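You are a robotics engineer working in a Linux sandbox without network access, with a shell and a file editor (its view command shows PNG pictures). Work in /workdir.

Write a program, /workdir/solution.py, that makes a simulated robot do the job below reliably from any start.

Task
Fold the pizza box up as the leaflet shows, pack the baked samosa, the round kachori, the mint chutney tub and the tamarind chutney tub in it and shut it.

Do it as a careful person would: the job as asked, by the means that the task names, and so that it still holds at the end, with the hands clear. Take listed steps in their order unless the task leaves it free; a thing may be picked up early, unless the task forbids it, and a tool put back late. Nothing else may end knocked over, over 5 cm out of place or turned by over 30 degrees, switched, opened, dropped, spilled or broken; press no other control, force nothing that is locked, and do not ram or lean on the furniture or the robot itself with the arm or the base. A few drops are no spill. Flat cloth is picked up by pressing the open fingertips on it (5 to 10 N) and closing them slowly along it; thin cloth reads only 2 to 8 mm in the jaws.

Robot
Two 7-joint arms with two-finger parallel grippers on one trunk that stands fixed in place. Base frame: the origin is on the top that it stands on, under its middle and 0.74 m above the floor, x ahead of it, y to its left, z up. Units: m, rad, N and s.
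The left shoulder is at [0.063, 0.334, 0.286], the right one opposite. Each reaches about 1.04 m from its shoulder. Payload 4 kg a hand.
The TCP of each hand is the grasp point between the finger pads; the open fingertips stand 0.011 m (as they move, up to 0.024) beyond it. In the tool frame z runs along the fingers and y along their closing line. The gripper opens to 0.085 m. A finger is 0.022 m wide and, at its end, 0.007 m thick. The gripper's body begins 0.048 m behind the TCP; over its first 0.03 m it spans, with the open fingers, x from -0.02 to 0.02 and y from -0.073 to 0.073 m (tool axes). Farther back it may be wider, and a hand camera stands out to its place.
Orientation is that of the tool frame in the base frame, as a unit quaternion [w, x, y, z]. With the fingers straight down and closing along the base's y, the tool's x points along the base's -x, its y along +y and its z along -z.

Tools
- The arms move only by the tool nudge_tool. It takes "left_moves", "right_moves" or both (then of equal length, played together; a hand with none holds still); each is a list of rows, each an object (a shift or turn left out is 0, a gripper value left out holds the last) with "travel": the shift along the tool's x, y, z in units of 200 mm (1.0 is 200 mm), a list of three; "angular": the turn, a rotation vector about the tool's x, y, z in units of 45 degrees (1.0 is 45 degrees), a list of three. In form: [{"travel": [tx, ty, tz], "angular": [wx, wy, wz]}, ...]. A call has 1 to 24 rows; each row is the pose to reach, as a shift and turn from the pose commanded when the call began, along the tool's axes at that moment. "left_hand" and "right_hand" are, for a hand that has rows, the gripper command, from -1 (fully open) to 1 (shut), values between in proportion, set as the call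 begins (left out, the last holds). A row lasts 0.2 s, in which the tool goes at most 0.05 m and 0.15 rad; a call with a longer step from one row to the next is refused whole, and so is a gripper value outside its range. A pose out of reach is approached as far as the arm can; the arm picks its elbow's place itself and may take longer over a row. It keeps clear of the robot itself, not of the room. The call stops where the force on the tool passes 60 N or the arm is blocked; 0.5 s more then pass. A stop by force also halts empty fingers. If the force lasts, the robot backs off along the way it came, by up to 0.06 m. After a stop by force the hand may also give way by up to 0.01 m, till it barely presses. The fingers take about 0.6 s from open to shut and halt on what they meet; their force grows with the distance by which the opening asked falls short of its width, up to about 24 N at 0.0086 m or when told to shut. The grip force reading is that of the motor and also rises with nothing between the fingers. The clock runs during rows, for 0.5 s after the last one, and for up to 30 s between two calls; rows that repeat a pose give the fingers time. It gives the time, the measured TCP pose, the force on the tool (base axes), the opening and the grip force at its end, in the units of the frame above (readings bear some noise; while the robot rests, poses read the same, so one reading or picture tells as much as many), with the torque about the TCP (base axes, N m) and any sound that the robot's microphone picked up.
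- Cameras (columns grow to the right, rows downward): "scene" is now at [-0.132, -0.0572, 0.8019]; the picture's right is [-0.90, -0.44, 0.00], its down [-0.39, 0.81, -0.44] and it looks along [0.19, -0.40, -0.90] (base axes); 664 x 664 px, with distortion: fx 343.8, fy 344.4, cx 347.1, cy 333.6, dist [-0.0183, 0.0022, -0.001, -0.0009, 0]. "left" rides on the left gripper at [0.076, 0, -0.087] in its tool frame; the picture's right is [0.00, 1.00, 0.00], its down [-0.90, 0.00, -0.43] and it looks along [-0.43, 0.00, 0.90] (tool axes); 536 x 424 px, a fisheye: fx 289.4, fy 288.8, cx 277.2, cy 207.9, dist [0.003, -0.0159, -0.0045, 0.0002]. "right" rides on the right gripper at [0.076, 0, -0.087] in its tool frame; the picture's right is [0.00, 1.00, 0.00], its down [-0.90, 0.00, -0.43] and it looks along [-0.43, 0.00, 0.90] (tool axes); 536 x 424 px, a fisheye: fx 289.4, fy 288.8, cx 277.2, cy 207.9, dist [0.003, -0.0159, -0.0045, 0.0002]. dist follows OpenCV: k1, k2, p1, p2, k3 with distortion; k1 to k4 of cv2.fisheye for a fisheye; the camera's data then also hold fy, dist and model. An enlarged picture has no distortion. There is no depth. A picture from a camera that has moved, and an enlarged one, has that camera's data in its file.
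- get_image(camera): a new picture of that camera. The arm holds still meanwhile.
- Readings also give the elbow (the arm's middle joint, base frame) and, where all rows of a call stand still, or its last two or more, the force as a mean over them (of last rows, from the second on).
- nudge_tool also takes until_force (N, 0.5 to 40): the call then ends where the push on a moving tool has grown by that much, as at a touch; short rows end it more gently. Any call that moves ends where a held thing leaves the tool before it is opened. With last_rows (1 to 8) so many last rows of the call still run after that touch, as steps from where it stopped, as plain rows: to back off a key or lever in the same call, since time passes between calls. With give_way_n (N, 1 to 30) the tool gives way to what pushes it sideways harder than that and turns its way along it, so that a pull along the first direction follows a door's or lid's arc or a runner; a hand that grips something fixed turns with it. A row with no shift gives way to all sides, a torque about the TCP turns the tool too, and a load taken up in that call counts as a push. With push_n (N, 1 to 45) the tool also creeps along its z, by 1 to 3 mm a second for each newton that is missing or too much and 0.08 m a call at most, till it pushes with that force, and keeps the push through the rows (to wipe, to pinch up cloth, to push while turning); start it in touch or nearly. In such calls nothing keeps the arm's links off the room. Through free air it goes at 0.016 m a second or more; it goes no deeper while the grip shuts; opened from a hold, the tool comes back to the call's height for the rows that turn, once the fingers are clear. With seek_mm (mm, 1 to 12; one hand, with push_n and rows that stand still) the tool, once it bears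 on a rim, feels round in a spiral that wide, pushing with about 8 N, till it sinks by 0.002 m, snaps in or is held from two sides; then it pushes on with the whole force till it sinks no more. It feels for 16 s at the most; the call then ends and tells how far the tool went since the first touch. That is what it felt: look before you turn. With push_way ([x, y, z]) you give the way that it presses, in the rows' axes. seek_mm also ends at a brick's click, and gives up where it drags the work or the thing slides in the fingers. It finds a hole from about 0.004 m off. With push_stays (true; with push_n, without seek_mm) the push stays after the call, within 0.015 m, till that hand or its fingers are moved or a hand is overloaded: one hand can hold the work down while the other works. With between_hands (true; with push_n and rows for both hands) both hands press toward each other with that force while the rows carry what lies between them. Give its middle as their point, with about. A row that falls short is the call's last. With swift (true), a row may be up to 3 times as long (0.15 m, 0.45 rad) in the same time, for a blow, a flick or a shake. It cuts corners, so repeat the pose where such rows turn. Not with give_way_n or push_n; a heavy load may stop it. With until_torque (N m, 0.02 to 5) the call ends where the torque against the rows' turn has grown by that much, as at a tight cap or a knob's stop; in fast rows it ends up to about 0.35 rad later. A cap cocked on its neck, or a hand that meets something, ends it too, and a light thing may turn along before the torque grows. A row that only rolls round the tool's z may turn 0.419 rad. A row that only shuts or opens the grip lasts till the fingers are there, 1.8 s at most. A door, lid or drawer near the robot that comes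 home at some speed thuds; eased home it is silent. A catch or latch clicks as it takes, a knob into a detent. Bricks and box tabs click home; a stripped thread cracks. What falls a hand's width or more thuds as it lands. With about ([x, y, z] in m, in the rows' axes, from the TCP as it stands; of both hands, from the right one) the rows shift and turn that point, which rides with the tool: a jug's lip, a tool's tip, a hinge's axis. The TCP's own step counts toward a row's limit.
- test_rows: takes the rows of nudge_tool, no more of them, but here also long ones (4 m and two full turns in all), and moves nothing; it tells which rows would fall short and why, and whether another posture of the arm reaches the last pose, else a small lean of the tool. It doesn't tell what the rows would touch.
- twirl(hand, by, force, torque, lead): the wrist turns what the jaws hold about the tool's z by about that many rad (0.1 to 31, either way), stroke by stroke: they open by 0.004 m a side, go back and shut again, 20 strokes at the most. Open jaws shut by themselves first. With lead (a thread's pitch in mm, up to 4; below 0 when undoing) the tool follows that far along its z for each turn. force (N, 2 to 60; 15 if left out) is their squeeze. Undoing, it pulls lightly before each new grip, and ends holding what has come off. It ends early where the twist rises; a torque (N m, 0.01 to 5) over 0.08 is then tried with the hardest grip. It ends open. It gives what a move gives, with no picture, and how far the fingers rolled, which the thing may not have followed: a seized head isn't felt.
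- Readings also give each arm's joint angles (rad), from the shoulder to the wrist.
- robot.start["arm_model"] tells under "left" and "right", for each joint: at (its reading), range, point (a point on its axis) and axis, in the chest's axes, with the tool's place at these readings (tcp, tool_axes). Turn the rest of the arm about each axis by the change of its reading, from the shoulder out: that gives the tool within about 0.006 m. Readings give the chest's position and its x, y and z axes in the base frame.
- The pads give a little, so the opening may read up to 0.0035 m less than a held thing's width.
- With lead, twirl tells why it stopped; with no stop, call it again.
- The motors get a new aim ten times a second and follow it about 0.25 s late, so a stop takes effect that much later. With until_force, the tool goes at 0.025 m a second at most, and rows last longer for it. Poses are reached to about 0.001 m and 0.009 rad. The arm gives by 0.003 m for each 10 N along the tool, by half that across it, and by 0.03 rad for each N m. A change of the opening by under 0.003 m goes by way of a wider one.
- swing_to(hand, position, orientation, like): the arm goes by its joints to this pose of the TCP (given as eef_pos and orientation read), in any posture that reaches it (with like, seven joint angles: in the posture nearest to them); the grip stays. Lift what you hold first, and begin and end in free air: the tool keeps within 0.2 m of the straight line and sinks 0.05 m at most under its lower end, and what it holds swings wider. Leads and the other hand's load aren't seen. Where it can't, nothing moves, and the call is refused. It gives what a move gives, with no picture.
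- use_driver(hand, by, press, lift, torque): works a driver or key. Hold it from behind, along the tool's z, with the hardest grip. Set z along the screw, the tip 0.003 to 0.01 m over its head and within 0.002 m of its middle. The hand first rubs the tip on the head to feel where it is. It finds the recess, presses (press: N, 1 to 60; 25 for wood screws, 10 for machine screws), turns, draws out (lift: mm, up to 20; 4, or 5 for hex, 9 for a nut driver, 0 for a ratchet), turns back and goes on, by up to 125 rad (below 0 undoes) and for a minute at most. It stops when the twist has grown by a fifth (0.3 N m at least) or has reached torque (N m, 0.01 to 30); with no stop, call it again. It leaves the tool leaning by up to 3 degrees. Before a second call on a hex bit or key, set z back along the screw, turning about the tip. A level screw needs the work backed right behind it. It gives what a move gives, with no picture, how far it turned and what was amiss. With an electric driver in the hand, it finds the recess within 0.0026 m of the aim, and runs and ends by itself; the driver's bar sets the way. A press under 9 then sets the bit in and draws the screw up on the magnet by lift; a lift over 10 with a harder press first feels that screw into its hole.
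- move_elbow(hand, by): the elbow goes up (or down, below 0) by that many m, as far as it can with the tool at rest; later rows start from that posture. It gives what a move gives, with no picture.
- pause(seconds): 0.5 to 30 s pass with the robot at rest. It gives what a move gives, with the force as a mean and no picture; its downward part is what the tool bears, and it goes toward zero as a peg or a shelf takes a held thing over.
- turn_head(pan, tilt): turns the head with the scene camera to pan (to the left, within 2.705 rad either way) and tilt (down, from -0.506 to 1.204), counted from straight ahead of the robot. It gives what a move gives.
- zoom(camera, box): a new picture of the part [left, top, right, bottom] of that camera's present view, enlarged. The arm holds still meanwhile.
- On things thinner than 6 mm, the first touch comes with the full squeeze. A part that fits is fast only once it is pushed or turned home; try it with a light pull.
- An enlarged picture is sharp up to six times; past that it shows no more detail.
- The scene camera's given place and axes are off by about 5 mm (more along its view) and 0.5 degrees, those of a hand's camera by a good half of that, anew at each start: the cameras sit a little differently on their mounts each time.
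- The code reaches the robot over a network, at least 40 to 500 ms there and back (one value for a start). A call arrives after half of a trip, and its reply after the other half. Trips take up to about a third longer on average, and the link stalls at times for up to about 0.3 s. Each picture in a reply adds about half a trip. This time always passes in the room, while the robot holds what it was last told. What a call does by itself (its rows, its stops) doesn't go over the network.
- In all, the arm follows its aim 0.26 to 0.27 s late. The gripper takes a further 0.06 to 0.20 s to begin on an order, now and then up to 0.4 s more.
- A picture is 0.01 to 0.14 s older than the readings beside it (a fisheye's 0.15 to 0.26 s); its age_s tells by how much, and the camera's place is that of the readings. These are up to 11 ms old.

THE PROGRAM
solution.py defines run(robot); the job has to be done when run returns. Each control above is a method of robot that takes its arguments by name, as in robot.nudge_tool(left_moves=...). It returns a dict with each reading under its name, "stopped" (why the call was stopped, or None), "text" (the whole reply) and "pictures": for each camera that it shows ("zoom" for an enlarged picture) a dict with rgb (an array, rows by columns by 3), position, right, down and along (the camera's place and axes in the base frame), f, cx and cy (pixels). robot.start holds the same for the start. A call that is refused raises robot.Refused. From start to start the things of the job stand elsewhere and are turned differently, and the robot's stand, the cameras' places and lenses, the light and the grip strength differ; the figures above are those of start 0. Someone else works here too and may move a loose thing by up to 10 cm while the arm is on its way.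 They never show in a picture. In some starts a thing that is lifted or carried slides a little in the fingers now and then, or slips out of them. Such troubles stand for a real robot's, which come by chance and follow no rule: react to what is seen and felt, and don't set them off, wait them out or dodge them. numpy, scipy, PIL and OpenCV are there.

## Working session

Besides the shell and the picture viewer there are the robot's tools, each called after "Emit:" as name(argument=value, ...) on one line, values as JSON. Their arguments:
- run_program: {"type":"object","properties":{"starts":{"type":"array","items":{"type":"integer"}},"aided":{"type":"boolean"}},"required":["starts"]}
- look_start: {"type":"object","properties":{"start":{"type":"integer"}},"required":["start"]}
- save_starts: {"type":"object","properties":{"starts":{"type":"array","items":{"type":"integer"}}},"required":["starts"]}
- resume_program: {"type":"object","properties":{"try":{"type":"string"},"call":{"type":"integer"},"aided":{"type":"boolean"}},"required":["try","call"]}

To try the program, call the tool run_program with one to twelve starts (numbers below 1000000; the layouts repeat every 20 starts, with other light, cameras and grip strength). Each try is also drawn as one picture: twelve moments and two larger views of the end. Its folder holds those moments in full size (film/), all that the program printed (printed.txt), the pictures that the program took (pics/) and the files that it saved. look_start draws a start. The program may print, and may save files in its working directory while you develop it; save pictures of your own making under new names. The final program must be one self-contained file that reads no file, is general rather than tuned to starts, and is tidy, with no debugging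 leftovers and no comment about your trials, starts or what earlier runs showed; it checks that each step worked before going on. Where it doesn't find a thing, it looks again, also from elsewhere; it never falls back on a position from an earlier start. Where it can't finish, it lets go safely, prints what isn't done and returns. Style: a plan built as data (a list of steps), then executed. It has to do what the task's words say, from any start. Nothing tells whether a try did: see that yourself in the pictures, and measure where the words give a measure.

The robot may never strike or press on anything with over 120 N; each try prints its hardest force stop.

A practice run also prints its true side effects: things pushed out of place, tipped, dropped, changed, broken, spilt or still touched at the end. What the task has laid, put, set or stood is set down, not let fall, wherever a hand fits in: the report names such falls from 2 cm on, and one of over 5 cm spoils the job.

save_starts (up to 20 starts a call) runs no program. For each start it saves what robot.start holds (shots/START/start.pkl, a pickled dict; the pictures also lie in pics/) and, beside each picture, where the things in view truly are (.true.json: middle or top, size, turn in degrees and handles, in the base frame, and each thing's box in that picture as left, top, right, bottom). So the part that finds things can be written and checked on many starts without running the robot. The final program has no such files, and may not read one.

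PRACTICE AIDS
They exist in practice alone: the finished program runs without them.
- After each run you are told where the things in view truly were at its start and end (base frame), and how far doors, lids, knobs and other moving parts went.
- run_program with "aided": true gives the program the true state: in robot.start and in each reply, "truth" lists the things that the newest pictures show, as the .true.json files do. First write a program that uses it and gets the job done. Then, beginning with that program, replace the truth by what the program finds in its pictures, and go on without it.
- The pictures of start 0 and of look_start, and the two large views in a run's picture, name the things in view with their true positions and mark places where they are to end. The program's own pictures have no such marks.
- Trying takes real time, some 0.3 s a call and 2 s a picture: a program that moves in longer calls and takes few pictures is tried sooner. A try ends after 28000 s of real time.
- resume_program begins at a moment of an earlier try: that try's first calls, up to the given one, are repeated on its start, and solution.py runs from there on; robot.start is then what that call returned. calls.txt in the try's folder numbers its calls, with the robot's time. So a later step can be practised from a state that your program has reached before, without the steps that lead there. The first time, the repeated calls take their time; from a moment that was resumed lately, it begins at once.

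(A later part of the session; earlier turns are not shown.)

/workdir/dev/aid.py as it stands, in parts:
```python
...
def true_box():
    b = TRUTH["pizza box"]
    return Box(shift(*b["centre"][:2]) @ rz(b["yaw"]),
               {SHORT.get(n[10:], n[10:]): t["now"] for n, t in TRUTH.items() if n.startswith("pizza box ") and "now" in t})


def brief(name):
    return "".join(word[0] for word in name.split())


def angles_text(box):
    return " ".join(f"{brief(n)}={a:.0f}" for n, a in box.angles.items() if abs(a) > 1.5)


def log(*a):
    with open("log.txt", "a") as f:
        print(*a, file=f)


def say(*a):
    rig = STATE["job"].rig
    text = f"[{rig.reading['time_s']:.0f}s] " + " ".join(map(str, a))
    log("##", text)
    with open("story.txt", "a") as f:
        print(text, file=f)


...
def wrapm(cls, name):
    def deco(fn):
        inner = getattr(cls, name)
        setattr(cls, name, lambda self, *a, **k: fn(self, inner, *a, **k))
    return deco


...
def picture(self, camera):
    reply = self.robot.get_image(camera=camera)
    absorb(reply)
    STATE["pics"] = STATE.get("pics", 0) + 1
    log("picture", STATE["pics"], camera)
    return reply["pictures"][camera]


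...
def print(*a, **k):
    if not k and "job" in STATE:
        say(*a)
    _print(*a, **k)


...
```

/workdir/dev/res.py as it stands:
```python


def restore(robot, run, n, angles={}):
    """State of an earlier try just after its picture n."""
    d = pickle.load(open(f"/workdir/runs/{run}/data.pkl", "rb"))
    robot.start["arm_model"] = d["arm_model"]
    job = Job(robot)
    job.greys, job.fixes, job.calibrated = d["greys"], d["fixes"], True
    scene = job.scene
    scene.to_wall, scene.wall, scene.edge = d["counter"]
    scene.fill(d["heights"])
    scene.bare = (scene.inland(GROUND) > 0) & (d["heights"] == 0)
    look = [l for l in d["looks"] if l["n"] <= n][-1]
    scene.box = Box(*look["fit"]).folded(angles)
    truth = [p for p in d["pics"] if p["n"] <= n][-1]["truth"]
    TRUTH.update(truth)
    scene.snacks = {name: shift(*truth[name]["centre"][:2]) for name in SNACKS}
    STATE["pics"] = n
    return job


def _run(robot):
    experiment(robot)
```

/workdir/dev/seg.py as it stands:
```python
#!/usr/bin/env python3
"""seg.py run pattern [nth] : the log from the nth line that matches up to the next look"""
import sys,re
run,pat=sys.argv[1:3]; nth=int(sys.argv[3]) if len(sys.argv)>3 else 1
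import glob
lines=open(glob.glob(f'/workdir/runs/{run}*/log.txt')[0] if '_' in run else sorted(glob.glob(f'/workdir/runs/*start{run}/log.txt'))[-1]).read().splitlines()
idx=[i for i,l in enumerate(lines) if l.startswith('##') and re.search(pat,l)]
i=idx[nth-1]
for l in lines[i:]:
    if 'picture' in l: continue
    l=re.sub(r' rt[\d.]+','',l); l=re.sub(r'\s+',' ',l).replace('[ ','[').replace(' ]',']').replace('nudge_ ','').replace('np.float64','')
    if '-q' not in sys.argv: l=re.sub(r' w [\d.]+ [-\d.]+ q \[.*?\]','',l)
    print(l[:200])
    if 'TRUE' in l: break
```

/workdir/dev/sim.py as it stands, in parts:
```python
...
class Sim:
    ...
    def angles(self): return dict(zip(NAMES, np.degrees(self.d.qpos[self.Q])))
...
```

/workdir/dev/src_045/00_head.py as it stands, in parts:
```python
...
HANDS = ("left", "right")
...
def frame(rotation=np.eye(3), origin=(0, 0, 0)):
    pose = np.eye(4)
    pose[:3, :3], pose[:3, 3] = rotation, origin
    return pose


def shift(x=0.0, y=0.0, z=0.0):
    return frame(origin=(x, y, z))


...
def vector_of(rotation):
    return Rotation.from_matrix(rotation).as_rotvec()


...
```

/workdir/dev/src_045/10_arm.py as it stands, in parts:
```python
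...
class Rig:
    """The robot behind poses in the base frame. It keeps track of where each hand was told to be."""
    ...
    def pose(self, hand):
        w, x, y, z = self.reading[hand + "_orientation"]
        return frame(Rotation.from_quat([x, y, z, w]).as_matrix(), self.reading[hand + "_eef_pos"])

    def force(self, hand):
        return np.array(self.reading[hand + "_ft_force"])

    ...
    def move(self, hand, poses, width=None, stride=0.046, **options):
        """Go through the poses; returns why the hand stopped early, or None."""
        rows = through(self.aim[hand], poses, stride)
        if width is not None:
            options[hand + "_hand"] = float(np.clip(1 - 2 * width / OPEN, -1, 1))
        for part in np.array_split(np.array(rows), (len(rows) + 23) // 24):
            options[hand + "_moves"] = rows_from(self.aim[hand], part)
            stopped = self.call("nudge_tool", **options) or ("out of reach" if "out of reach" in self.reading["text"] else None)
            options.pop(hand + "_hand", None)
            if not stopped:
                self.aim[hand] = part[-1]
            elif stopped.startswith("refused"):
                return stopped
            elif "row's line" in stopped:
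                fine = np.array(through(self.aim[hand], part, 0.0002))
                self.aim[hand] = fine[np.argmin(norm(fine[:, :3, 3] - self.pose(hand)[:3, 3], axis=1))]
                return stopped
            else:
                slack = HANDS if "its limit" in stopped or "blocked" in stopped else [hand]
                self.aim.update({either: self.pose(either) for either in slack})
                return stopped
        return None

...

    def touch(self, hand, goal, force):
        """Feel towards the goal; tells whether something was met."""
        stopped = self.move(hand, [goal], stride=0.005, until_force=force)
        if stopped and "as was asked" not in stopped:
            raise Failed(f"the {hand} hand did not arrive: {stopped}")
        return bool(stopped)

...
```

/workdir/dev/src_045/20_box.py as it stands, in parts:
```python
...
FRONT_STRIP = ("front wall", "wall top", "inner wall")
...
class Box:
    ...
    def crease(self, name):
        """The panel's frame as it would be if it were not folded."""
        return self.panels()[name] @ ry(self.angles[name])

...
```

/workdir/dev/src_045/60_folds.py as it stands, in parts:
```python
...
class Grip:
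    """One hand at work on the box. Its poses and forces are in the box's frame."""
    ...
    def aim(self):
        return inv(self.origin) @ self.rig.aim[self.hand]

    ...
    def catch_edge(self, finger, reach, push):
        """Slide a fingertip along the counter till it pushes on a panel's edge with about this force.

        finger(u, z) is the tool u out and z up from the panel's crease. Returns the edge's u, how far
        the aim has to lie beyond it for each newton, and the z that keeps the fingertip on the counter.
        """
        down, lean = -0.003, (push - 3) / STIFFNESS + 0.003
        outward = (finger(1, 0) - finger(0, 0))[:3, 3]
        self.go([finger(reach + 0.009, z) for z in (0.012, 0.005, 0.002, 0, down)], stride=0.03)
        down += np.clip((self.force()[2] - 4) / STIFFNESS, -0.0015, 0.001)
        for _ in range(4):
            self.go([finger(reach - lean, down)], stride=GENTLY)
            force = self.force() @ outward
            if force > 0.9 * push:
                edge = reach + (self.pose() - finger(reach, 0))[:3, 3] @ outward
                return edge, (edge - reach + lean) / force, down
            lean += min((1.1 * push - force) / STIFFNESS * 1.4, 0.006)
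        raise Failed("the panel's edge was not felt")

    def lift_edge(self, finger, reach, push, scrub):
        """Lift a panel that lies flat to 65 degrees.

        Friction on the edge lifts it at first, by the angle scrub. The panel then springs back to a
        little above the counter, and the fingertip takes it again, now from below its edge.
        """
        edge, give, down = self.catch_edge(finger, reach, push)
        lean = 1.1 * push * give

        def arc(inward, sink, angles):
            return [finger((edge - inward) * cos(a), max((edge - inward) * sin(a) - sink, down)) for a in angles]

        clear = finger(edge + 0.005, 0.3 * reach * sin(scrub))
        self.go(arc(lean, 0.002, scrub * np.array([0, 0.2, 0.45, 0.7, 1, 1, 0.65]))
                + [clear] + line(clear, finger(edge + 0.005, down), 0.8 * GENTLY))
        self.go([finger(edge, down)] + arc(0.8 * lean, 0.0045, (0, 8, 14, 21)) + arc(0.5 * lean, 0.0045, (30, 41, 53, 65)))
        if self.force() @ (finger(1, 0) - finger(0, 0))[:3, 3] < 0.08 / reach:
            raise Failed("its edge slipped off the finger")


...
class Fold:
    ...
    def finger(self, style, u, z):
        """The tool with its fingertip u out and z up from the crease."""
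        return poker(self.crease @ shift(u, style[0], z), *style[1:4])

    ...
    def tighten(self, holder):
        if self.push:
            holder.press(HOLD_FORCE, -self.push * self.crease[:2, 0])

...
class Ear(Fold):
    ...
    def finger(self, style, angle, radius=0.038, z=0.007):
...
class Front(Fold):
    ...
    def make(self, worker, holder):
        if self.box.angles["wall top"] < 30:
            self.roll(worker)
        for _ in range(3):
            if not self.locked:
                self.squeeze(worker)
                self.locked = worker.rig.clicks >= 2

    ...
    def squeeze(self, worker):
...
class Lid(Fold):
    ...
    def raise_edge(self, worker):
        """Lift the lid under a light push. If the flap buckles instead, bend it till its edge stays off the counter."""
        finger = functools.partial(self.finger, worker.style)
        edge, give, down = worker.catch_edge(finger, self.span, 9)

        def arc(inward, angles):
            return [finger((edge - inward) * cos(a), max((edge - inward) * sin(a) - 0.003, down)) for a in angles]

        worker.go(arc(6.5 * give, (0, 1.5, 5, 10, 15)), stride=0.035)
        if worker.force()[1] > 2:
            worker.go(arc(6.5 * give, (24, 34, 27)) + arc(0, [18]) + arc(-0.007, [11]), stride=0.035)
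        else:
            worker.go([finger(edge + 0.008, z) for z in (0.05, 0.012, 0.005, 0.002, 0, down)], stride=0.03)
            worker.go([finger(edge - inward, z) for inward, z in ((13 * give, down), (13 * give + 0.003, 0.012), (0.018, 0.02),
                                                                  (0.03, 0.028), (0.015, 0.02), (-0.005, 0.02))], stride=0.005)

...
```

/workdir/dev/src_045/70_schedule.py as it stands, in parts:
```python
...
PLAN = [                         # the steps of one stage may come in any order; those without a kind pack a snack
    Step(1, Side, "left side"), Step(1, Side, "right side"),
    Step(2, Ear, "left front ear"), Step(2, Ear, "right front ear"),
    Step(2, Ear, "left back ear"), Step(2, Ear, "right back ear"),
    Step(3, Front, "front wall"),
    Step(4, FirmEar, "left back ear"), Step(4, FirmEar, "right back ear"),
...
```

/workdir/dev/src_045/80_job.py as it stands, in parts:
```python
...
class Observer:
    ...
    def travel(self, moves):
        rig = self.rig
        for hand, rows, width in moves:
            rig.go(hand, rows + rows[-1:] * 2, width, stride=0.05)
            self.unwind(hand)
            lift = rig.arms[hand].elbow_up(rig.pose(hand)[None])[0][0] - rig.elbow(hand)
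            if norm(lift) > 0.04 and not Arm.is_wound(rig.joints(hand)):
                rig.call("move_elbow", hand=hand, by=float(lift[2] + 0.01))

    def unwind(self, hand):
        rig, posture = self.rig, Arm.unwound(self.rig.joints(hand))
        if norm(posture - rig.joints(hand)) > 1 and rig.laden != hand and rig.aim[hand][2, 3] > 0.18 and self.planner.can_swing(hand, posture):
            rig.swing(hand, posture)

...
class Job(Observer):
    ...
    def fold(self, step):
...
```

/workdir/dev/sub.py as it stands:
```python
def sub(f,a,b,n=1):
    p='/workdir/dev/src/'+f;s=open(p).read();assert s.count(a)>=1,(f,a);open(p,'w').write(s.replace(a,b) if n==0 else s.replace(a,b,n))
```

```bash
cd /workdir/dev; cat > /tmp/ed.py <<'E'
from sub import sub
sub('10_arm.py','''                slack = HANDS if "its limit" in stopped or "blocked" in stopped else [hand]
                self.aim.update({either: self.pose(either) for either in slack})
''','''                self.aim.update({either: self.pose(either) for either in ([hand] if stopped == "out of reach" else HANDS)})
''')
sub('10_arm.py','''    def touch(self, hand, goal, force):''','''    def settle(self, hand):
        """In free air a hand rests where it was told to be, which puts right what stops have made uncertain."""
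        error = inv(self.aim[hand]) @ self.pose(hand)
        if norm(self.force(hand)) < 3:
            turned, shifted = norm(vector_of(error[:3, :3])) > 0.012, norm(error[:3, 3]) > 0.0012
            self.aim[hand] = self.aim[hand] @ frame(error[:3, :3] if turned else np.eye(3), error[:3, 3] * shifted)

    def touch(self, hand, goal, force):''')
sub('80_job.py','''            self.unwind(hand)
''','''            rig.settle(hand)
            self.unwind(hand)
''')
sub('60_folds.py','''            if not self.locked:
                self.squeeze(worker)''','''            if not self.locked:
                self.tighten(holder)
                self.squeeze(worker)''')
E
PYTHONPATH=. python3 /tmp/ed.py
cat >> aid.py <<'E'


@wrapm(Rig, "settle")
def _(self, inner, hand):
    error = inv(self.aim[hand]) @ self.pose(hand)
    log("      settle", hand, (1000 * (self.pose(hand) - self.aim[hand])[:3, 3]).round(1), "%.4f" % norm(vector_of(error[:3, :3])))
    inner(self, hand)
E
for s in 134 137; do for n in 1 2 3; do ./seg.py 045_start$s "fold (left|right) side" $n | grep -v move_e | awk 'NR==1{print} /n7 tip \[-?1[56]/{f=1} f{print; if(++k>=7) exit}' | cut -c1-130; done; done; grep -n "picture 5[01] " ../runs/045_start126/log.txt; grep get_image ../runs/045_start126/calls.txt | sed -n 50,52p; grep -n "" ../runs/045_start126/calls.txt | awk '$2>519 && $2<532'
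```

```text
## [209s] fold left side worker right (-0.03, 0, 0, 1) 0.039 holder (((0.04), -0.03), 270, 46) 0.019 cpu 0.4
226.0 r n7 tip [-160.4 30. -1.5] F [0.9 -0.2 -0.1] O [5.2 -1.1 21.4] 
227.7 r n5 tip [-152.3 31.6 0.1] F [-14.1 2.3 0.9] O [5.6 -2.3 22.4] 
230.7 r n12 tip [-155.4 29.9 -2.8] F [0.9 0.1 -0.5] O [7. -3. 23.2] 
233.2 r n9 tip [-123.1 29.5 38.1] F [-4.3 -0.5 0.6] O [6.8 -2.6 22.7] 
235.3 r n7 tip [-65.8 29.6 25.6] F [-14.7 -6.6 21.5] O [6.1 -1.5 21.9] 
236.3 r n2 tip [-65.3 29.1 19.7] F [0.1 3.1 15.8] O [6.8 -2. 22.9] 
237.2 r n1 tip [-63.6 28.8 15.2] F [0.6 0.5 20.9] O [6.3 -1.8 22.2] 
## [257s] fold right side worker right (0.03, -12, 0, -1) 0.035 holder (((-0.01), -0.03), 270, 46) 0.006 cpu 0.5
270.0 r n7 tip [163.1 22.3 0.8] F [0.1 -0.2 0.4] O [-1.6 -0.8 18.7] 
271.6 r n5 tip [150.4 23.6 0.7] F [12.5 3. 4.3] O [-2.8 -0.9 18.7] 
272.5 r n1 tip [148.1 24.2 0.8] F [14.1 2.1 4.9] O [-4.4 -1.8 19.3] 
275.6 r n12 tip [154.2 23.1 0.5] F [-0.2 -1.1 4.6] O [-5.7 -1.5 18.9] 
278.2 r n9 tip [120.5 23.4 36.] F [0.5 -0.2 -0.6] O [-6.1 -1.6 18.6] 
## [278s] Setback: its edge slipped off the finger
279.8 r n4 tip [121.3 22.7 116.8] F [-0.3 -0.4 -0.2] O [-5.9 -1.5 18.6] 
## [317s] fold right side worker right (0.03, -24, 0, 1) 0.027 holder (((-0.01), -0.03), 270, 37) 0.018 cpu 0.4
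323.9 l n7 tip [-15.1 -17.9 9.4] F [1.5 -2.1 9.] O [-0.1 0.2 0.4] 
327.6 r n15 tip [89.2 65.9 171.] F [1.1 -0.3 0.6] O [1.1 -2.9 8.8] 
331.3 r n15 tip [164.2 23.3 84.7] F [-0.5 -0.1 0.] O [1.1 -1.7 8.1] 
334.1 l n2 tip [-15.2 -17.7 9.4] F [-2.3 -1.8 18.8] O [-0.3 -0.2 -0.4] 
334.9 l n1 tip [-15.2 -17.7 9.3] F [-0.7 -0.7 20.3] O [-0.2 0.2 -0.1] 
337.0 r n7 tip [163.1 23.2 1.7] F [0.9 -0.2 -0.1] O [-1.1 0. 20.] 
338.7 r n5 tip [149.8 25. 1.7] F [10.7 2. 3.] O [-2.8 -1.5 21.7] 
## [153s] fold left side worker left (0.06, -24, 0, 1) 0.018 holder (((0.04), 0.03), 0, 15) 0.028 cpu 0.4
177.6 l n7 tip [-161.3 -53.2 2.1] F [-0.9 -0.6 -0.2] O [6.1 -0.5 33.6] 
179.4 l n5 tip [-153.1 -52.8 1.8] F [-9.3 1.1 2.9] O [6.2 -0.5 32.5] 
180.7 l n2 tip [-153.1 -52.9 1.8] F [-13.9 -0.3 2.3] O [6.2 1.1 32.5] 
184.0 l n12 tip [-157.2 -52.9 1.5] F [-0.5 0.1 2.1] O [7.9 0.1 32.7] 
186.6 l n9 tip [-119.6 -53.1 37.3] F [-0.6 0.1 -0.5] O [9. -0.4 32.6] 
## [187s] Setback: its edge slipped off the finger
188.3 l n4 tip [-119.4 -54.4 117.6] F [-0.1 -1.1 -1.6] O [9.6 -0.9 32.6] 
## [224s] fold left side worker right (-0.06, 12, 0, -1) 0.026 holder (((0.04), -0.03), 240, 37) 0.029 cpu 0.4
247.0 r n7 tip [-159.8 53.9 -1.2] F [-0.9 -1. 0.4] O [3.7 0. 22.9] 
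248.9 r n5 tip [-149.8 56.2 -0.9] F [-11.2 2.7 0.4] O [4.5 -0.1 23.2] 
250.0 r n1 tip [-145.4 57.6 -0.] F [-11.5 4.3 0.8] O [6.9 -2.1 23.8] 
251.0 r n1 tip [-143.3 57.8 -0.3] F [-13.1 5.8 -0.2] O [6.8 -2. 22.8] 
252.1 r n1 tip [-140.8 58.3 -0.2] F [-14.2 5.2 -0.6] O [7.1 -2.2 24.4] 
255.4 r n12 tip [-144. 53.7 -2.4] F [-0.2 -0.1 -0.4] O [7.5 -2. 24.2] 
258.1 r n9 tip [-121.7 54. 31.] F [-10.1 -0.9 4.9] O [7.4 -2.1 23.9] 
## [287s] fold right side worker right (0.03, -12, 0, 1) 0.035 holder (((-0.01), -0.03), 270, 37) 0.016 cpu 1.0
309.3 r n7 tip [163.4 23.7 0.4] F [-0. -1. 5.1] O [-4. 1.5 23.4] 
311.1 r n5 tip [151.4 24.9 0.9] F [15.5 2.2 2.7] O [-4.5 -0.9 23.8] 
314.4 r n12 tip [157.7 24.1 0.7] F [-0.2 0.7 1.3] O [-6.9 -0.7 24.6] 
317.1 r n9 tip [125.7 23.2 38.2] F [7.1 0.4 3.5] O [-5.6 -1.3 25.2] 
319.3 r n7 tip [65.1 22.4 22.3] F [23.3 -3.6 27.] O [-6.1 -1.3 24.4] 
320.6 r n2 tip [66.7 21.8 15.3] F [-1.2 2. 11.2] O [-6.3 -1.6 24.5] 
321.7 r n1 tip [66.3 21.8 13.6] F [-1.4 -1. 23.7] O [-6.2 -1.8 23.9] 
281:picture 50 left
282:picture 51 right
236 523.5 s get_image
237 523.9 s get_image
240 528.3 s get_image
233:233 519.3 s nudge_tool
234:234 520.9 s nudge_tool
235:235 523.3 s nudge_tool
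236:236 523.5 s get_image
237:237 523.9 s get_image
238:238 527.1 s nudge_tool
239:239 528.1 s move_elbow
240:240 528.3 s get_image
241:241 530.5 s nudge_tool
```

```bash
cd /workdir/dev; grep -n -A42 "def catch_edge" src_043/60_folds.py | sed -n 6,45p; python3 - <<'E'
import glob,re
from collections import Counter
rows=[]
for f in sorted(glob.glob('/workdir/runs/0[34]*/story.txt')):
    L=open(f).read().splitlines()
    for i,l in enumerate(L):
        m=re.search(r'fold (\w+ (?:side|wing)|flap) worker (\w+) \((.*?)\) ',l.replace('np.float64(','').replace('),',',',1) if 'np.float64(' in l.split('holder')[0] else l)
        if m:
            nxt=L[i+1] if i+1<len(L) else ''
            st=m.group(3).split(', ')
            rows.append((f.split('/')[3][:3],m.group(1).split()[-1],abs(int(st[1])),'slipped' in nxt))
for key in sorted({(r[0]>='045',r[1],r[2]) for r in rows}):
    sel=[r for r in rows if (r[0]>='045',r[1],r[2])==key]
    print(key,len(sel),sum(r[3] for r in sel))
E
```

```text
65-        """
66-        down, lean = -0.003, (push - 3) / STIFFNESS + 0.003
67-        outward = (finger(1, 0) - finger(0, 0))[:3, 3]
68-        self.go([finger(reach + 0.009, z) for z in (0.012, 0.005, 0.002, 0, down)], stride=0.03)
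69-        down += np.clip((self.force()[2] - 4) / STIFFNESS, -0.0015, 0.001)
70-        for _ in range(4):
71-            self.go([finger(reach - lean, down)], stride=GENTLY)
72-            force = self.force() @ outward
73-            if force > 0.9 * push:
74-                edge = reach + (self.pose() - finger(reach, 0))[:3, 3] @ outward
75-                return edge, edge - reach + lean, down
76-            lean += min((1.1 * push - force) / STIFFNESS * 1.4, 0.006)
77-        raise Failed("the panel's edge was not felt")
78-
79-    def lift_edge(self, finger, reach, push, scrub):
80-        """Lift a panel that lies flat to 65 degrees.
81-
82-        Friction on the edge lifts it at first, by the angle scrub. The panel then springs back to a
83-        little above the counter, and the fingertip takes it again, now from below its edge.
84-        """
85-        edge, lean, down = self.catch_edge(finger, reach, push)
86-
87-        def arc(inward, sink, angles):
88-            return [finger((edge - inward) * cos(a), max((edge - inward) * sin(a) - sink, down)) for a in angles]
89-
90-        clear = finger(edge + 0.005, 0.3 * reach * sin(scrub))
91-        self.go(arc(lean, 0.002, scrub * np.array([0, 0.2, 0.45, 0.7, 1, 1, 0.65]))
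92-                + [clear] + line(clear, finger(edge + 0.005, down), 0.8 * GENTLY))
93-        self.go([finger(edge, down)] + arc(0.8 * lean, 0.0045, (0, 8, 14, 21)) + arc(0.5 * lean, 0.0045, (30, 41, 53, 65)))
94-        if self.force() @ (finger(1, 0) - finger(0, 0))[:3, 3] < 0.08 / reach:
95-            raise Failed("its edge slipped off the finger")
96-
97-
98-# ---------------------------------------------------------------- the folds
99-# A style lists the values that a pose may be varied by, each with its cost in metres of clearance.
100-
101-LEANS = {0: 0, 12: 0.004, -12: 0.004, 24: 0.012, -24: 0.012}
102-STOOPS = {0: 0, 9: 0.007, 18: 0.022}
(False, 'flap', 0) 9 0
(False, 'flap', 12) 11 2
(False, 'flap', 24) 10 0
(False, 'side', 0) 4 0
(False, 'side', 12) 33 2
(False, 'side', 24) 44 0
(False, 'wing', 0) 1 0
(False, 'wing', 12) 6 0
(False, 'wing', 24) 6 0
(True, 'flap', 0) 3 0
(True, 'flap', 12) 2 0
(True, 'flap', 24) 2 0
(True, 'side', 0) 1 0
(True, 'side', 12) 11 1
(True, 'side', 24) 13 3
(True, 'wing', 0) 1 0
(True, 'wing', 12) 8 0
(True, 'wing', 24) 5 0
```

```bash
cd /workdir/dev; cat > /tmp/ed.py <<'E'
from sub import sub
sub('60_folds.py','''        finger(u, z) is the tool u out and z up from the panel's crease. Returns the edge's u, how far
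        the aim has to lie beyond it for each newton, and the z that keeps the fingertip on the counter.''',
'''        finger(u, z) is the tool u out and z up from the panel's crease. Returns the edge's u, how far
        the aim lies beyond it, the push that this gives, and the z that keeps the fingertip on the counter.''')
sub('60_folds.py','return edge, (edge - reach + lean) / force, down','return edge, edge - reach + lean, force, down')
sub('60_folds.py','''        edge, give, down = self.catch_edge(finger, reach, push)
        lean = 1.1 * push * give
''','''        edge, lean, _, down = self.catch_edge(finger, reach, push)
''')
sub('60_folds.py','''        edge, give, down = worker.catch_edge(finger, self.span, 9)
''','''        edge, lean, push, down = worker.catch_edge(finger, self.span, 9)
        give = lean / push
''')
E
PYTHONPATH=. python3 /tmp/ed.py
cat > e31.py <<'E'


def snap(job, tag):
    for h in HANDS:
        job.rig.picture(h)
    say(tag, angles_text(true_box()))


def experiment(robot):
    job = restore(robot, "045_start126", 51)
    go = Grip.go
    job.rig.aim["right"] = shift(z=DZ) @ job.rig.aim["right"]
    Rig.settle = lambda self, hand: None

    def go2(self, poses, stride=0.046, width=None):
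        if self.hand == "right" and len(poses) in (7, 8) and stride == 0.012:
            for p in poses:
                go(self, [p], stride, width)
                job.rig.picture("right")
                say("   ", {brief(n): round(a) for n, a in true_box().angles.items() if n in FRONT_STRIP})
        else:
            go(self, poses, stride, width)
            if self.hand == "right":
                job.rig.picture("right")
                say("   ", {brief(n): round(a) for n, a in true_box().angles.items() if n in FRONT_STRIP})
    Grip.go = go2
    job.fold(PLAN[6])


DZ = 0.0
E
./x.sh dev/aid.py dev/res.py dev/e31.py; for s in 128 138 131; do echo == $s; cut -c1-220 ../runs/045_start$s/story.txt | grep -v "^        TRUE" | grep -B6 -A3 "no room\|no place" | sed 's/ fw=90 wt=90 iw=90//'; done
```

```text
== 128
[549s]   look agree 1.00 cpu 0.1 pics 55 (0.311,-0.405,167) rs=87 rfe=82 rbe=81 ls=90 lfe=84 lbe=81
[549s] fold front wall worker left (0, -12, 0, 1, 1) 0.034 holder ((-0.04, 0.05), 90, 27) 0.010 cpu 0.4
[623s]   look agree 1.00 cpu 0.3 pics 58 (0.312,-0.404,167) fw=91 wt=37 iw=39 rs=90 rfe=90 rbe=79 ls=90 lfe=90 lbe=81
[623s]   clicks 2
[623s] fold left back ear worker right ((30, 0), -1) 0.041 holder ((0.04, 0), 270, 15) 0.022 cpu 0.4
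[663s]   look agree 1.00 cpu 0.3 pics 61 (0.316,-0.402,169) fw=93 wt=41 iw=37 rs=90 rfe=90 rbe=80 ls=90 lfe=90 lbe=92
[663s] Setback: the hands have no room to fold the right back ear
[670s]   look agree 1.00 cpu 0.1 pics 63 (0.316,-0.403,169) fw=91 wt=44 iw=35 rs=90 rfe=90 rbe=80 ls=90 lfe=90 lbe=90
[670s] schedule cpu 4: 0 legs (0.316,-0.403,169) rbe,bw | 1 legs (0.283,-0.303,169) lw,rw,f,bs,rk,mct,tct,l
[670s] Setback: the hands have no room to fold the right back ear
[680s]   look agree 1.00 cpu 0.1 pics 65 (0.316,-0.403,169) fw=91 wt=42 iw=36 rs=90 rfe=90 rbe=80 ls=90 lfe=90 lbe=89
[680s] schedule cpu 3: 1 legs (0.351,-0.400,173) rbe,bw | 1 legs (0.346,-0.284,170) lw,rw,f,bs,rk,mct,tct,l
[680s] slide to (0.351,-0.400,173)
[701s]   look agree 1.00 cpu 0.1 pics 68 (0.353,-0.400,173) fw=91 wt=34 iw=41 rs=90 rfe=90 rbe=81 ls=90 lfe=90 lbe=89
[701s] Setback: the hands have no room to fold the right back ear
[707s]   look agree 1.00 cpu 0.1 pics 70 (0.353,-0.400,173) fw=91 wt=33 iw=45 rs=90 rfe=90 rbe=81 ls=90 lfe=90 lbe=88
[707s] schedule cpu 2: 1 legs (0.350,-0.334,175) rbe,bw | 1 legs (0.339,-0.289,165) lw,rw,f,bs,rk,mct,tct,l
[707s] slide to (0.350,-0.334,175)
[738s]   look agree 1.00 cpu 0.1 pics 73 (0.352,-0.335,175) fw=91 wt=31 iw=45 rs=90 rfe=90 rbe=80 ls=90 lfe=90 lbe=88
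[738s] Setback: the hands have no room to fold the right back ear
[752s]   look agree 1.00 cpu 0.1 pics 75 (0.352,-0.336,175) fw=91 wt=32 iw=48 rs=90 rfe=90 rbe=81 ls=90 lfe=90 lbe=87
[752s] schedule cpu 1: 1 legs (0.357,-0.286,173) rbe,bw,lw,rw,f,bs,rk,mct,tct,l
[752s] slide to (0.357,-0.286,173)
== 138
[540s] fold left back ear worker right ((20, 10), -1) 0.033 holder ((0.04, -0.03), 0, 15) 0.028 cpu 0.4
[597s]   look agree 0.95 cpu 0.2 pics 60 (0.324,-0.126,65) rs=90 rfe=90 rbe=81 ls=90 lfe=90 lbe=98
[597s] fold right back ear worker right ((30, 0), 1) 0.041 holder ((0, -0.03), 300, 15) 0.037 cpu 1.1
[642s]   look agree 0.93 cpu 0.2 pics 63 (0.325,-0.127,64) rs=90 rfe=90 rbe=99 ls=90 lfe=90 lbe=98
[642s] slide to (0.500,-0.275,45)
[663s]   look agree 1.00 cpu 0.1 pics 66 (0.501,-0.272,45) rs=90 rfe=90 rbe=99 ls=90 lfe=90 lbe=98
[663s] Setback: the hands have no room to fold the back wall
[691s]   look agree 1.00 cpu 0.1 pics 68 (0.501,-0.273,45) rs=90 rfe=90 rbe=99 ls=90 lfe=90 lbe=98
[691s] schedule cpu 5: 1 legs (0.500,-0.335,42) bw,lw,rw,f | 1 legs (0.482,-0.293,25) bs,rk,mct,tct,l
[691s] transfer mint chutney tub (0.399,-0.448,0) to (0.280,-0.510,0)
--
[720s] transfer baked samosa (0.305,-0.391,-31) to (0.280,-0.420,0)
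[739s]   set down (0.277,-0.422,45) true [0.278, -0.43, 0.013] 0
[739s] transfer round kachori (0.461,-0.509,-19) to (0.460,-0.540,0)
[758s]   set down (0.461,-0.540,-17) true [0.461, -0.54, 0.014] 0
[758s] slide to (0.500,-0.335,42)
[772s]   look agree 1.00 cpu 0.1 pics 77 (0.500,-0.335,42) rs=90 rfe=90 rbe=99 ls=90 lfe=90 lbe=98
[772s] Setback: the hands have no room to fold the back wall
[799s]   look agree 1.00 cpu 0.1 pics 79 (0.500,-0.336,42) rs=90 rfe=90 rbe=99 ls=90 lfe=90 lbe=97
[799s] Stopped: there is no place where the hands can work on the back wall. Not done: fold the back wall, fold the left wing, fold the right wing, fold the flap, pack the baked samosa, pack the round kachori, pack the m
[799s] cpu total 100 MB 931
== 131
[602s] fold left back ear worker right ((20, 10), -1) 0.028 holder ((0.04, -0.03), 0, 15) 0.028 cpu 0.5
[647s]   look agree 0.96 cpu 0.2 pics 62 (0.288,-0.190,40) rs=90 rfe=90 rbe=82 ls=90 lfe=90 lbe=97
[647s] fold right back ear worker left ((30, 10), 1) 0.032 holder ((0, -0.03), 60, 15) 0.039 cpu 0.6
[699s]   look agree 0.93 cpu 0.2 pics 65 (0.287,-0.189,40) rs=90 rfe=90 rbe=98 ls=90 lfe=90 lbe=98
[699s] slide to (0.308,-0.362,12)
[718s]   look agree 0.94 cpu 0.1 pics 68 (0.310,-0.361,12) rs=90 rfe=90 rbe=98 ls=90 lfe=90 lbe=98
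[718s] Setback: the hands have no room to fold the back wall
[744s]   look agree 0.97 cpu 0.1 pics 70 (0.310,-0.362,12) rs=90 rfe=90 rbe=98 ls=90 lfe=90 lbe=97
[744s] schedule cpu 5: 1 legs (0.351,-0.391,13) bw,lw,rw,f | 1 legs (0.325,-0.298,11) bs,rk,mct,tct,l
[744s] transfer round kachori (0.284,-0.567,19) to (0.280,-0.600,0)
--
[784s] transfer tamarind chutney tub (0.371,-0.539,0) to (0.550,-0.240,0)
[803s]   set down (0.551,-0.239,0) true [0.549, -0.24, 0.016] 0
[803s] slide to (0.351,-0.391,13)
[820s]   look agree 0.99 cpu 0.1 pics 79 (0.352,-0.391,13) rs=90 rfe=90 rbe=97 ls=90 lfe=90 lbe=97
[820s] fold back wall worker left (0.04, 24, 1, 35) -0.005 holder ((0.04, -0.04), 0, 15) 0.008 cpu 3.8
[873s]   look agree 0.99 cpu 0.6 pics 82 (0.352,-0.391,13) bw=29 l=11 rs=90 rfe=90 rbe=97 ls=90 lfe=90 lbe=97
[873s] Setback: the hands have no room to fold the left wing
[878s]   look agree 0.99 cpu 0.1 pics 84 (0.352,-0.391,13) bw=30 l=10 rs=90 rfe=90 rbe=97 ls=90 lfe=90 lbe=98
[878s] schedule cpu 10: 1 legs (0.341,-0.335,14) lw,f | 2 legs (0.291,0.058,11) rw,bs,rk,mct,tct,l
[878s] slide to (0.341,-0.335,14)
```

Emit:
resume_program(try="045_start126", call=237, aided=true)

```text
start 126: the program ran to its end; ended at 649 s after 135 calls; force stops 0; side effects: none; picture: runs/046_start126/film.png
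truly, at the start (base frame, m): pizza box middle [0.229, -0.205, 0.002], turned 40.0 degrees; baked samosa middle [0.391, -0.587, 0.013], turned 84.0 degrees; pizza box inside top [0.227, -0.204, 0.003], turned 40.0 degrees; round kachori middle [0.312, -0.436, 0.014], turned -15.0 degrees; mint chutney tub middle [0.189, -0.515, 0.016], turned 85.0 degrees; tamarind chutney tub middle [0.439, -0.362, 0.016], turned 166.0 degrees; box leaflet middle [0.391, -0.011, 0.133], turned -50.0 degrees; rose kulfi cone middle [0.53, -0.587, 0.056], turned -45.0 degrees; mango kulfi cone middle [0.576, -0.633, 0.056], turned -45.0 degrees; chocolate kulfi cone middle [0.622, -0.679, 0.056], turned -45.0 degrees; pink cone lid middle [0.516, -0.721, 0.01], turned -45.0 degrees; pizza box right side middle [0.318, -0.129, 0.002], turned to 0.0 degrees (shut 90.0, open 0.0); pizza box right front ear middle [0.397, -0.223, 0.002], turned to -0.0 degrees (shut 90.0, open 0.0); cone holder middle [0.622, -0.679, 0.026], turned -45.0 degrees; pistachio kulfi cone middle [0.668, -0.725, 0.056], turned -45.0 degrees; brown cone lid middle [0.58, -0.785, 0.01], turned -45.0 degrees
truly, at the end (base frame, m): pizza box middle [0.512, -0.363, 0.002], turned 76.0 degrees; baked samosa middle [0.42, -0.631, 0.013], turned 94.0 degrees; pizza box inside top [0.511, -0.363, 0.003], turned 76.0 degrees; round kachori middle [0.701, -0.596, 0.014], turned 131.0 degrees; mint chutney tub middle [0.789, -0.509, 0.016], turned 176.0 degrees; tamarind chutney tub middle [0.126, 0.209, 0.016], turned 121.0 degrees; rose kulfi cone middle [0.53, -0.587, 0.056], turned -45.0 degrees; pizza box left side middle [0.491, -0.452, 0.027], turned to 90.2 degrees (shut 90.0, open 0.0); pizza box right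 back ear middle [0.433, -0.278, 0.027], turned to 80.7 degrees (shut 90.0, open 0.0); pizza box left front ear middle [0.592, -0.447, 0.027], turned to 81.8 degrees (shut 90.0, open 0.0); pizza box inner wall middle [0.645, -0.396, 0.043], turned to 59.9 degrees (shut 90.0, open 0.0); pizza box left back ear middle [0.4, -0.401, 0.027], turned to 76.1 degrees (shut 90.0, open 0.0); mango kulfi cone middle [0.576, -0.633, 0.056], turned -45.0 degrees; pizza box back wall middle [0.394, -0.334, 0.002], turned to 0.0 degrees (shut 90.0, open 0.0); pizza box right side middle [0.534, -0.274, 0.027], turned to 90.1 degrees (shut 90.0, open 0.0); pizza box right lid wing middle [0.302, -0.201, 0.002], turned to 0.0 degrees (shut 90.0, open 0.0)
truly, parts that move: pizza box right side turns from 90 (shut) to 0 (open) degrees: 0 at the start, 0 to 156.5 on the way, 90.1 at the end; pizza box right front ear turns from 90 (shut) to 0 (open) degrees: -0 at the start, -57.6 to 160.6 on the way, 82.3 at the end; pizza box right back ear turns from 90 (shut) to 0 (open) degrees: 0 at the start, -64.5 to 158.6 on the way, 80.7 at the end; pizza box right lid wing turns from 90 (shut) to 0 (open) degrees: 0 at the start, 0 to 0.1 on the way, 0 at the end; pizza box inner wall turns from 90 (shut) to 0 (open) degrees: 0 at the start, 0 to 110.5 on the way, 59.9 at the end; pizza box wall top turns from 90 (shut) to 0 (open) degrees: -0 at the start, -0 to 81.6 on the way, 43.8 at the end; pizza box front wall turns from 90 (shut) to 0 (open) degrees: -0 at the start, -0 to 92 on the way, 15.4 at the end; pizza box left front ear turns from 90 (shut) to 0 (open) degrees: -0 at the start, -72.7 to 159.8 on the way, 81.8 at the end
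^^^
  File "solution.py", line 2363, in _run
    experiment(robot)
    ~~~~~~~~~~^^^^^^^
  File "solution.py", line 2390, in experiment
    job.fold(PLAN[6])
    ~~~~~~~~^^^^^^^^^
  File "solution.py", line 2161, in <lambda>
    setattr(cls, name, lambda self, *a, **k: fn(self, inner, *a, **k))
                                             ~~^^^^^^^^^^^^^^^^^^^^^^
  File "solution.py", line 2287, in _
    inner(self, step)
    ~~~~~^^^^^^^^^^^^
  File "solution.py", line 2029, in fold
    raise Failed(f"the {step.name} did not stay folded")
<run_path>.Failed: the front wall did not stay folded
```

```bash
cd /workdir/dev; ./seg.py 046_start126 "fold front wall" 1 -q | sed 's/ q \[.*\]//; s/ O \[[^]]*\]//' | cut -c1-120 | awk '/^##/ && /fw|wt/ && !/look/ {sub(/^## \[[0-9]+s\]/,""); printf "%s\n",$0; next} {printf "\n%s",$0}' | grep -v '^$' | head -120
```

```text
## [524s] fold front wall worker right (0, 0, 0, 1, 1) 0.045 holder ((0, 0.05), 30, 27) 0.035 cpu 0.4
526.9 l n8 tip [-8.5 46. 82.4] F [0.8 -0. -0.1] w 0.0001 17.0 
528.1 move_e l n0 0.015185982493072894 tip [-8.2 45.6 82.8] F [-0. -0.7 0.2] w 0.0001 17.4 
530.6 l n7 tip [-9.3 43. 7.6] F [2.7 3.5 12.3] w 0.0001 11.1 
535.1 r n15 tip [-1. -225.6 102.5] F [-1. -0.6 0.] w 0.0 17.4 
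536.2 move_e r n0 0.016439484823340615 tip [-0.8 -225.7 102.5] F [0.2 -0.3 -0.4] w 0.0 17.2 
537.3 l n2 tip [-9.4 42.8 7.7] F [0.5 4.8 24.9] w 0.0001 11.2 
538.2 l n1 tip [-9.4 42.7 7.6] F [-0.5 5.5 27.8] w 0.0001 11.1 
541.1 r n7 tip [0.2 -224.8 0.] F [0.8 -1.1 2.6] w 0.0 17.0  {'fw': 0, 'wt': 0, 'iw': 0}
543.1 r n5 tip [-0.5 -215.9 1.3] F [-0.3 -15.2 1.] w 0.0 10.9  {'fw': 1, 'wt': 0, 'iw': 0}
546.9 r n14 tip [-0.7 -221.6 -0.2] F [0.5 2. 3.5] w 0.0 16.4  {'fw': 0, 'wt': 1, 'iw': 1}
549.8 r n9 tip [-0.4 -153.5 93.9] F [0.4 -3.5 3.3] w 0.0 10.6  {'fw': 53, 'wt': 14, 'iw': 12}
551.4 r n3 tip [-0.2 -120.5 91.9] F [1.3 -1.4 -0.3] w 0.0 11.2  {'fw': 74, 'wt': 16, 'iw': 6}
553.0 r n3 tip [-0.8 -89.2 94.5] F [-0.9 -2.6 0.4] w 0.0 10.6  {'fw': 91, 'wt': 19, 'iw': 7}
554.4 r n2 tip [-0.8 -71.6 83.6] F [-0.8 -3.3 2.5] w 0.0 11.0  {'fw': 92, 'wt': 37, 'iw': 13}
555.8 r n2 tip [-0.2 -64.5 67.7] F [-0.8 -0.6 4.8] w 0.0 11.2  {'fw': 91, 'wt': 58, 'iw': 16}
557.2 r n2 tip [-0.2 -62.6 56.] F [-0.2 -2. 13.3] w 0.0 10.8  {'fw': 91, 'wt': 56, 'iw': 36}
558.5 r n2 tip [-0.4 -39.9 37.6] F [0.5 0.1 2.7] w 0.0 11.3  {'fw': 89, 'wt': 59, 'iw': 58}
560.0 r n2 tip [-0.5 -51.4 19.8] F [-0.4 2.1 2.] w 0.0 10.9  {'fw': 88, 'wt': 73, 'iw': 69}
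561.1 r n1 tip [-0.3 -57.9 13.4] F [-0.5 1.4 2.4] w 0.0 11.0  {'fw': 88, 'wt': 74, 'iw': 79}
563.6 r n7 tip [-1.2 -63.5 111.3] F [-0.7 0.7 -0.1] w 0.0 16.9  {'fw': 50, 'wt': 38, 'iw': 39}
567.4 r n13 tip [-0.6 -165.6 68.8] F [0. -0.1 0.3] w 0.0552 0.0  {'fw': 50, 'wt': 38, 'iw': 39}
569.0 r n3 tip [-0.1 -134.4 67.8] F [0.5 -1. 0.1] w 0.0552 0.0  {'fw': 62, 'wt': 42, 'iw': 41}
570.6 r n3 tip [-0.7 -110.2 65.8] F [-0.6 0.3 0.7] w 0.0552 0.0  {'fw': 78, 'wt': 45, 'iw': 44}
571.9 r n2 tip [-0.2 -101.3 56.6] F [-0.6 -0.9 1.6] w 0.0552 0.0  {'fw': 84, 'wt': 52, 'iw': 49}
573.4 r n2 tip [0. -92.5 44.1] F [-0.9 -0.6 1.9] w 0.0557 0.4  {'fw': 86, 'wt': 60, 'iw': 57}
574.8 r n2 tip [0. -90.9 29.6] F [-0.9 0.2 3.3] w 0.0557 0.7  {'fw': 86, 'wt': 67, 'iw': 66}
576.2 r n2 tip [-1.1 -95.6 18.6] F [1. 1. 1.9] w 0.056 1.2  {'fw': 87, 'wt': 72, 'iw': 75}
577.4 r n1 tip [-0.4 -98.8 10.6] F [-1. 1.8 2.4] w 0.056 1.0  {'fw': 88, 'wt': 77, 'iw': 78}
578.6 r n1 tip [-0.8 -86.5 7.8] F [0.2 -0.1 -0.1] w 0.0278 1.9  {'fw': 88, 'wt': 77, 'iw': 81}
580.4 r n1 tip [-0.4 -95.3 6.8] F [-0.1 -4.1 -0.2] w 0.0089 21.5  {'fw': 90, 'wt': 70, 'iw': 110}
581.5 r n1 tip [-0.5 -95.3 6.8] F [-1.1 1.4 -0.4] w 0.0089 20.6  {'fw': 90, 'wt': 70, 'iw': 110}
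582.7 r n1 tip [-0.1 -96.2 11.2] F [0.3 2. -0.2] w 0.0308 0.1  {'fw': 89, 'wt': 67, 'iw': 100}
584.3 r n3 tip [-0.5 -95.8 71.7] F [-0.6 0.2 -0.2] w 0.0304 0.2  {'fw': 51, 'wt': 42, 'iw': 60}
586.7 r n7 tip [-0.9 -94.6 55.6] F [-0.3 3.1 10.6] w 0.0001 16.0  {'fw': 48, 'wt': 49, 'iw': 72}
587.9 r n1 tip [-0.6 -93.6 53.7] F [0.5 0. 16.2] w 0.0001 11.0  {'fw': 49, 'wt': 49, 'iw': 74}
589.1 r n1 tip [-0.6 -93.6 53.6] F [-1. 1.1 20.6] w 0.0001 11.6  {'fw': 49, 'wt': 49, 'iw': 74}
590.6 pause r n0 tip [-0.6 -93.7 53.6] F [-0.6 0.7 21.4] w 0.0001 11.4 
591.9 r n3 tip [-0. -95.2 121.7] F [-0.8 0.1 -0.7] w 0.0001 15.8  {'fw': 49, 'wt': 42, 'iw': 60}
593.7 r n3 tip [-1.4 -164.5 67.] F [-0.2 0.1 0.4] w 0.0552 0.0  {'fw': 49, 'wt': 42, 'iw': 60}
595.3 r n3 tip [-0.6 -134.1 67.1] F [-0.2 0.4 1.2] w 0.0552 0.1  {'fw': 49, 'wt': 42, 'iw': 60}
596.9 r n3 tip [-0.6 -109.8 65.7] F [-0.1 -0.8 0.8] w 0.0552 0.1  {'fw': 57, 'wt': 45, 'iw': 63}
598.3 r n2 tip [-0.5 -100.4 55.3] F [-0.1 -0.1 0.4] w 0.0552 0.1  {'fw': 51, 'wt': 42, 'iw': 60}
599.7 r n2 tip [-1.4 -96.4 48.2] F [0.2 -3.7 6.1] w 0.0571 3.0  {'fw': 49, 'wt': 57, 'iw': 65}
601.6 r n2 tip [-1.4 -101.3 41.3] F [-0.9 -9.2 12.4] w 0.0589 8.3  {'fw': 40, 'wt': 67, 'iw': 57}
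603.1 r n2 tip [-1.5 -108.4 31.5] F [-1.2 -15.7 13.2] w 0.0604 11.1  {'fw': 25, 'wt': 76, 'iw': 53}
604.3 r n1 tip [-1.1 -100.6 12.5] F [-1.4 -2.5 3.7] w 0.056 1.0  {'fw': 0, 'wt': 81, 'iw': 90}
606.0 r n1 tip [0.1 -86.5 7.9] F [0.1 -0.1 2.5] w 0.0271 0.2  {'fw': 11, 'wt': 81, 'iw': 103}
607.7 r n1 tip [-0.6 -93.3 8.3] F [-0.3 1.3 2.2] w 0.0 15.7  {'fw': 15, 'wt': 75, 'iw': 101}
608.9 r n1 tip [-0.2 -94.2 8.7] F [0.5 0.5 2.2] w 0.0 16.3  {'fw': 14, 'wt': 75, 'iw': 101}
610.7 r n1 tip [0. -93.6 12.1] F [0.1 1.5 2.8] w 0.0319 0.1  {'fw': 0, 'wt': 64, 'iw': 104}
612.3 r n3 tip [-0.8 -93.4 70.7] F [-0.2 0.8 -0.1] w 0.0299 0.0  {'fw': 17, 'wt': 44, 'iw': 60}
614.7 r n7 tip [-0.7 -92.6 49.9] F [0.3 -0.4 1.2] w 0.0 17.6  {'fw': 17, 'wt': 44, 'iw': 60}
616.3 r n3 tip [-0.1 -93.4 121.4] F [1. -0.5 0.2] w 0.0 16.8  {'fw': 17, 'wt': 44, 'iw': 60}
617.9 r n3 tip [-0.4 -166.2 68.1] F [0.5 -0.7 0.8] w 0.0558 0.1  {'fw': 17, 'wt': 44, 'iw': 60}
619.5 r n3 tip [-0.2 -134.2 67.8] F [0.5 0.7 0.] w 0.0558 0.1  {'fw': 17, 'wt': 44, 'iw': 60}
621.1 r n3 tip [-0.3 -109.5 65.2] F [-0.5 -0.5 -0.1] w 0.0558 0.1  {'fw': 17, 'wt': 44, 'iw': 60}
622.5 r n2 tip [-0.5 -100.4 55.2] F [0.3 0.4 0.7] w 0.0558 0.2  {'fw': 17, 'wt': 46, 'iw': 64}
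623.9 r n2 tip [-0.9 -93.6 43.5] F [-0.2 -0.9 0.] w 0.0562 0.4  {'fw': 16, 'wt': 54, 'iw': 74}
625.3 r n2 tip [-0.6 -90.5 29.7] F [-0.5 -0.4 2.] w 0.0562 0.7  {'fw': 8, 'wt': 63, 'iw': 86}
626.7 r n2 tip [0.2 -94.6 18.2] F [-0.2 0.6 3.1] w 0.0562 0.4  {'fw': 0, 'wt': 66, 'iw': 97}
627.9 r n1 tip [0.1 -99.1 10.9] F [0.9 1.1 2.8] w 0.0568 1.0  {'fw': 0, 'wt': 71, 'iw': 104}
629.7 r n1 tip [-1.1 -85.9 7.3] F [-0.3 0.7 1.3] w 0.0267 0.0  {'fw': 10, 'wt': 80, 'iw': 104}
631.4 r n1 tip [-0.4 -92.8 7.] F [1.6 0.6 1.9] w 0.0 16.8  {'fw': 13, 'wt': 75, 'iw': 101}
632.6 r n1 tip [-0.5 -92.8 7.] F [0.6 0.9 1.6] w 0.0 16.9  {'fw': 13, 'wt': 75, 'iw': 101}
634.5 r n1 tip [-0.5 -93. 11.3] F [-0.1 3.1 2.5] w 0.032 0.1  {'fw': 0, 'wt': 65, 'iw': 104}
636.1 r n3 tip [-0.6 -93.8 71.1] F [1.6 -0.1 -0.8] w 0.0303 0.0  {'fw': 15, 'wt': 44, 'iw': 60}
638.5 r n7 tip [-0.7 -91.6 50.1] F [-0.7 -0.2 1.] w 0.0 16.8  {'fw': 15, 'wt': 44, 'iw': 60}
640.1 r n3 tip [0.4 -93.4 123.] F [-0.6 0.4 -0.2] w 0.0 16.6  {'fw': 15, 'wt': 44, 'iw': 60}
642.4 r n6 tip [-80.2 -19.7 251.9] F [0.4 -0. 0.] w 0.0 17.1 
644.1 move_e r n0 0.02828298105272852 tip [-79.8 -19.6 252.6] F [-0.2 -0.1 -0.1] w 0.0 17.2 
646.0 l n6 tip [-6.8 45.1 80.9] F [0.9 0.3 -0.5] w 0.0001 17.3 
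648.3 l n7 tip [79.8 139.6 251.] F [-0.9 0.5 0.2] w 0.0001 16.9 
## [648s] look agree 0.98 cpu 0.5 pics 114 (0.513,-0.362,77) fw=26 wt=54 iw=44 rs=91 rfe=85 rbe=78 ls=88 lfe=85 lbe=74
 TRUE off [-1.2 0.8] -0.5 tilt 0 fw=15 wt=44 iw=60 rs=90 rfe=82 rbe=81 ls=90 lfe=82 lbe=76
```

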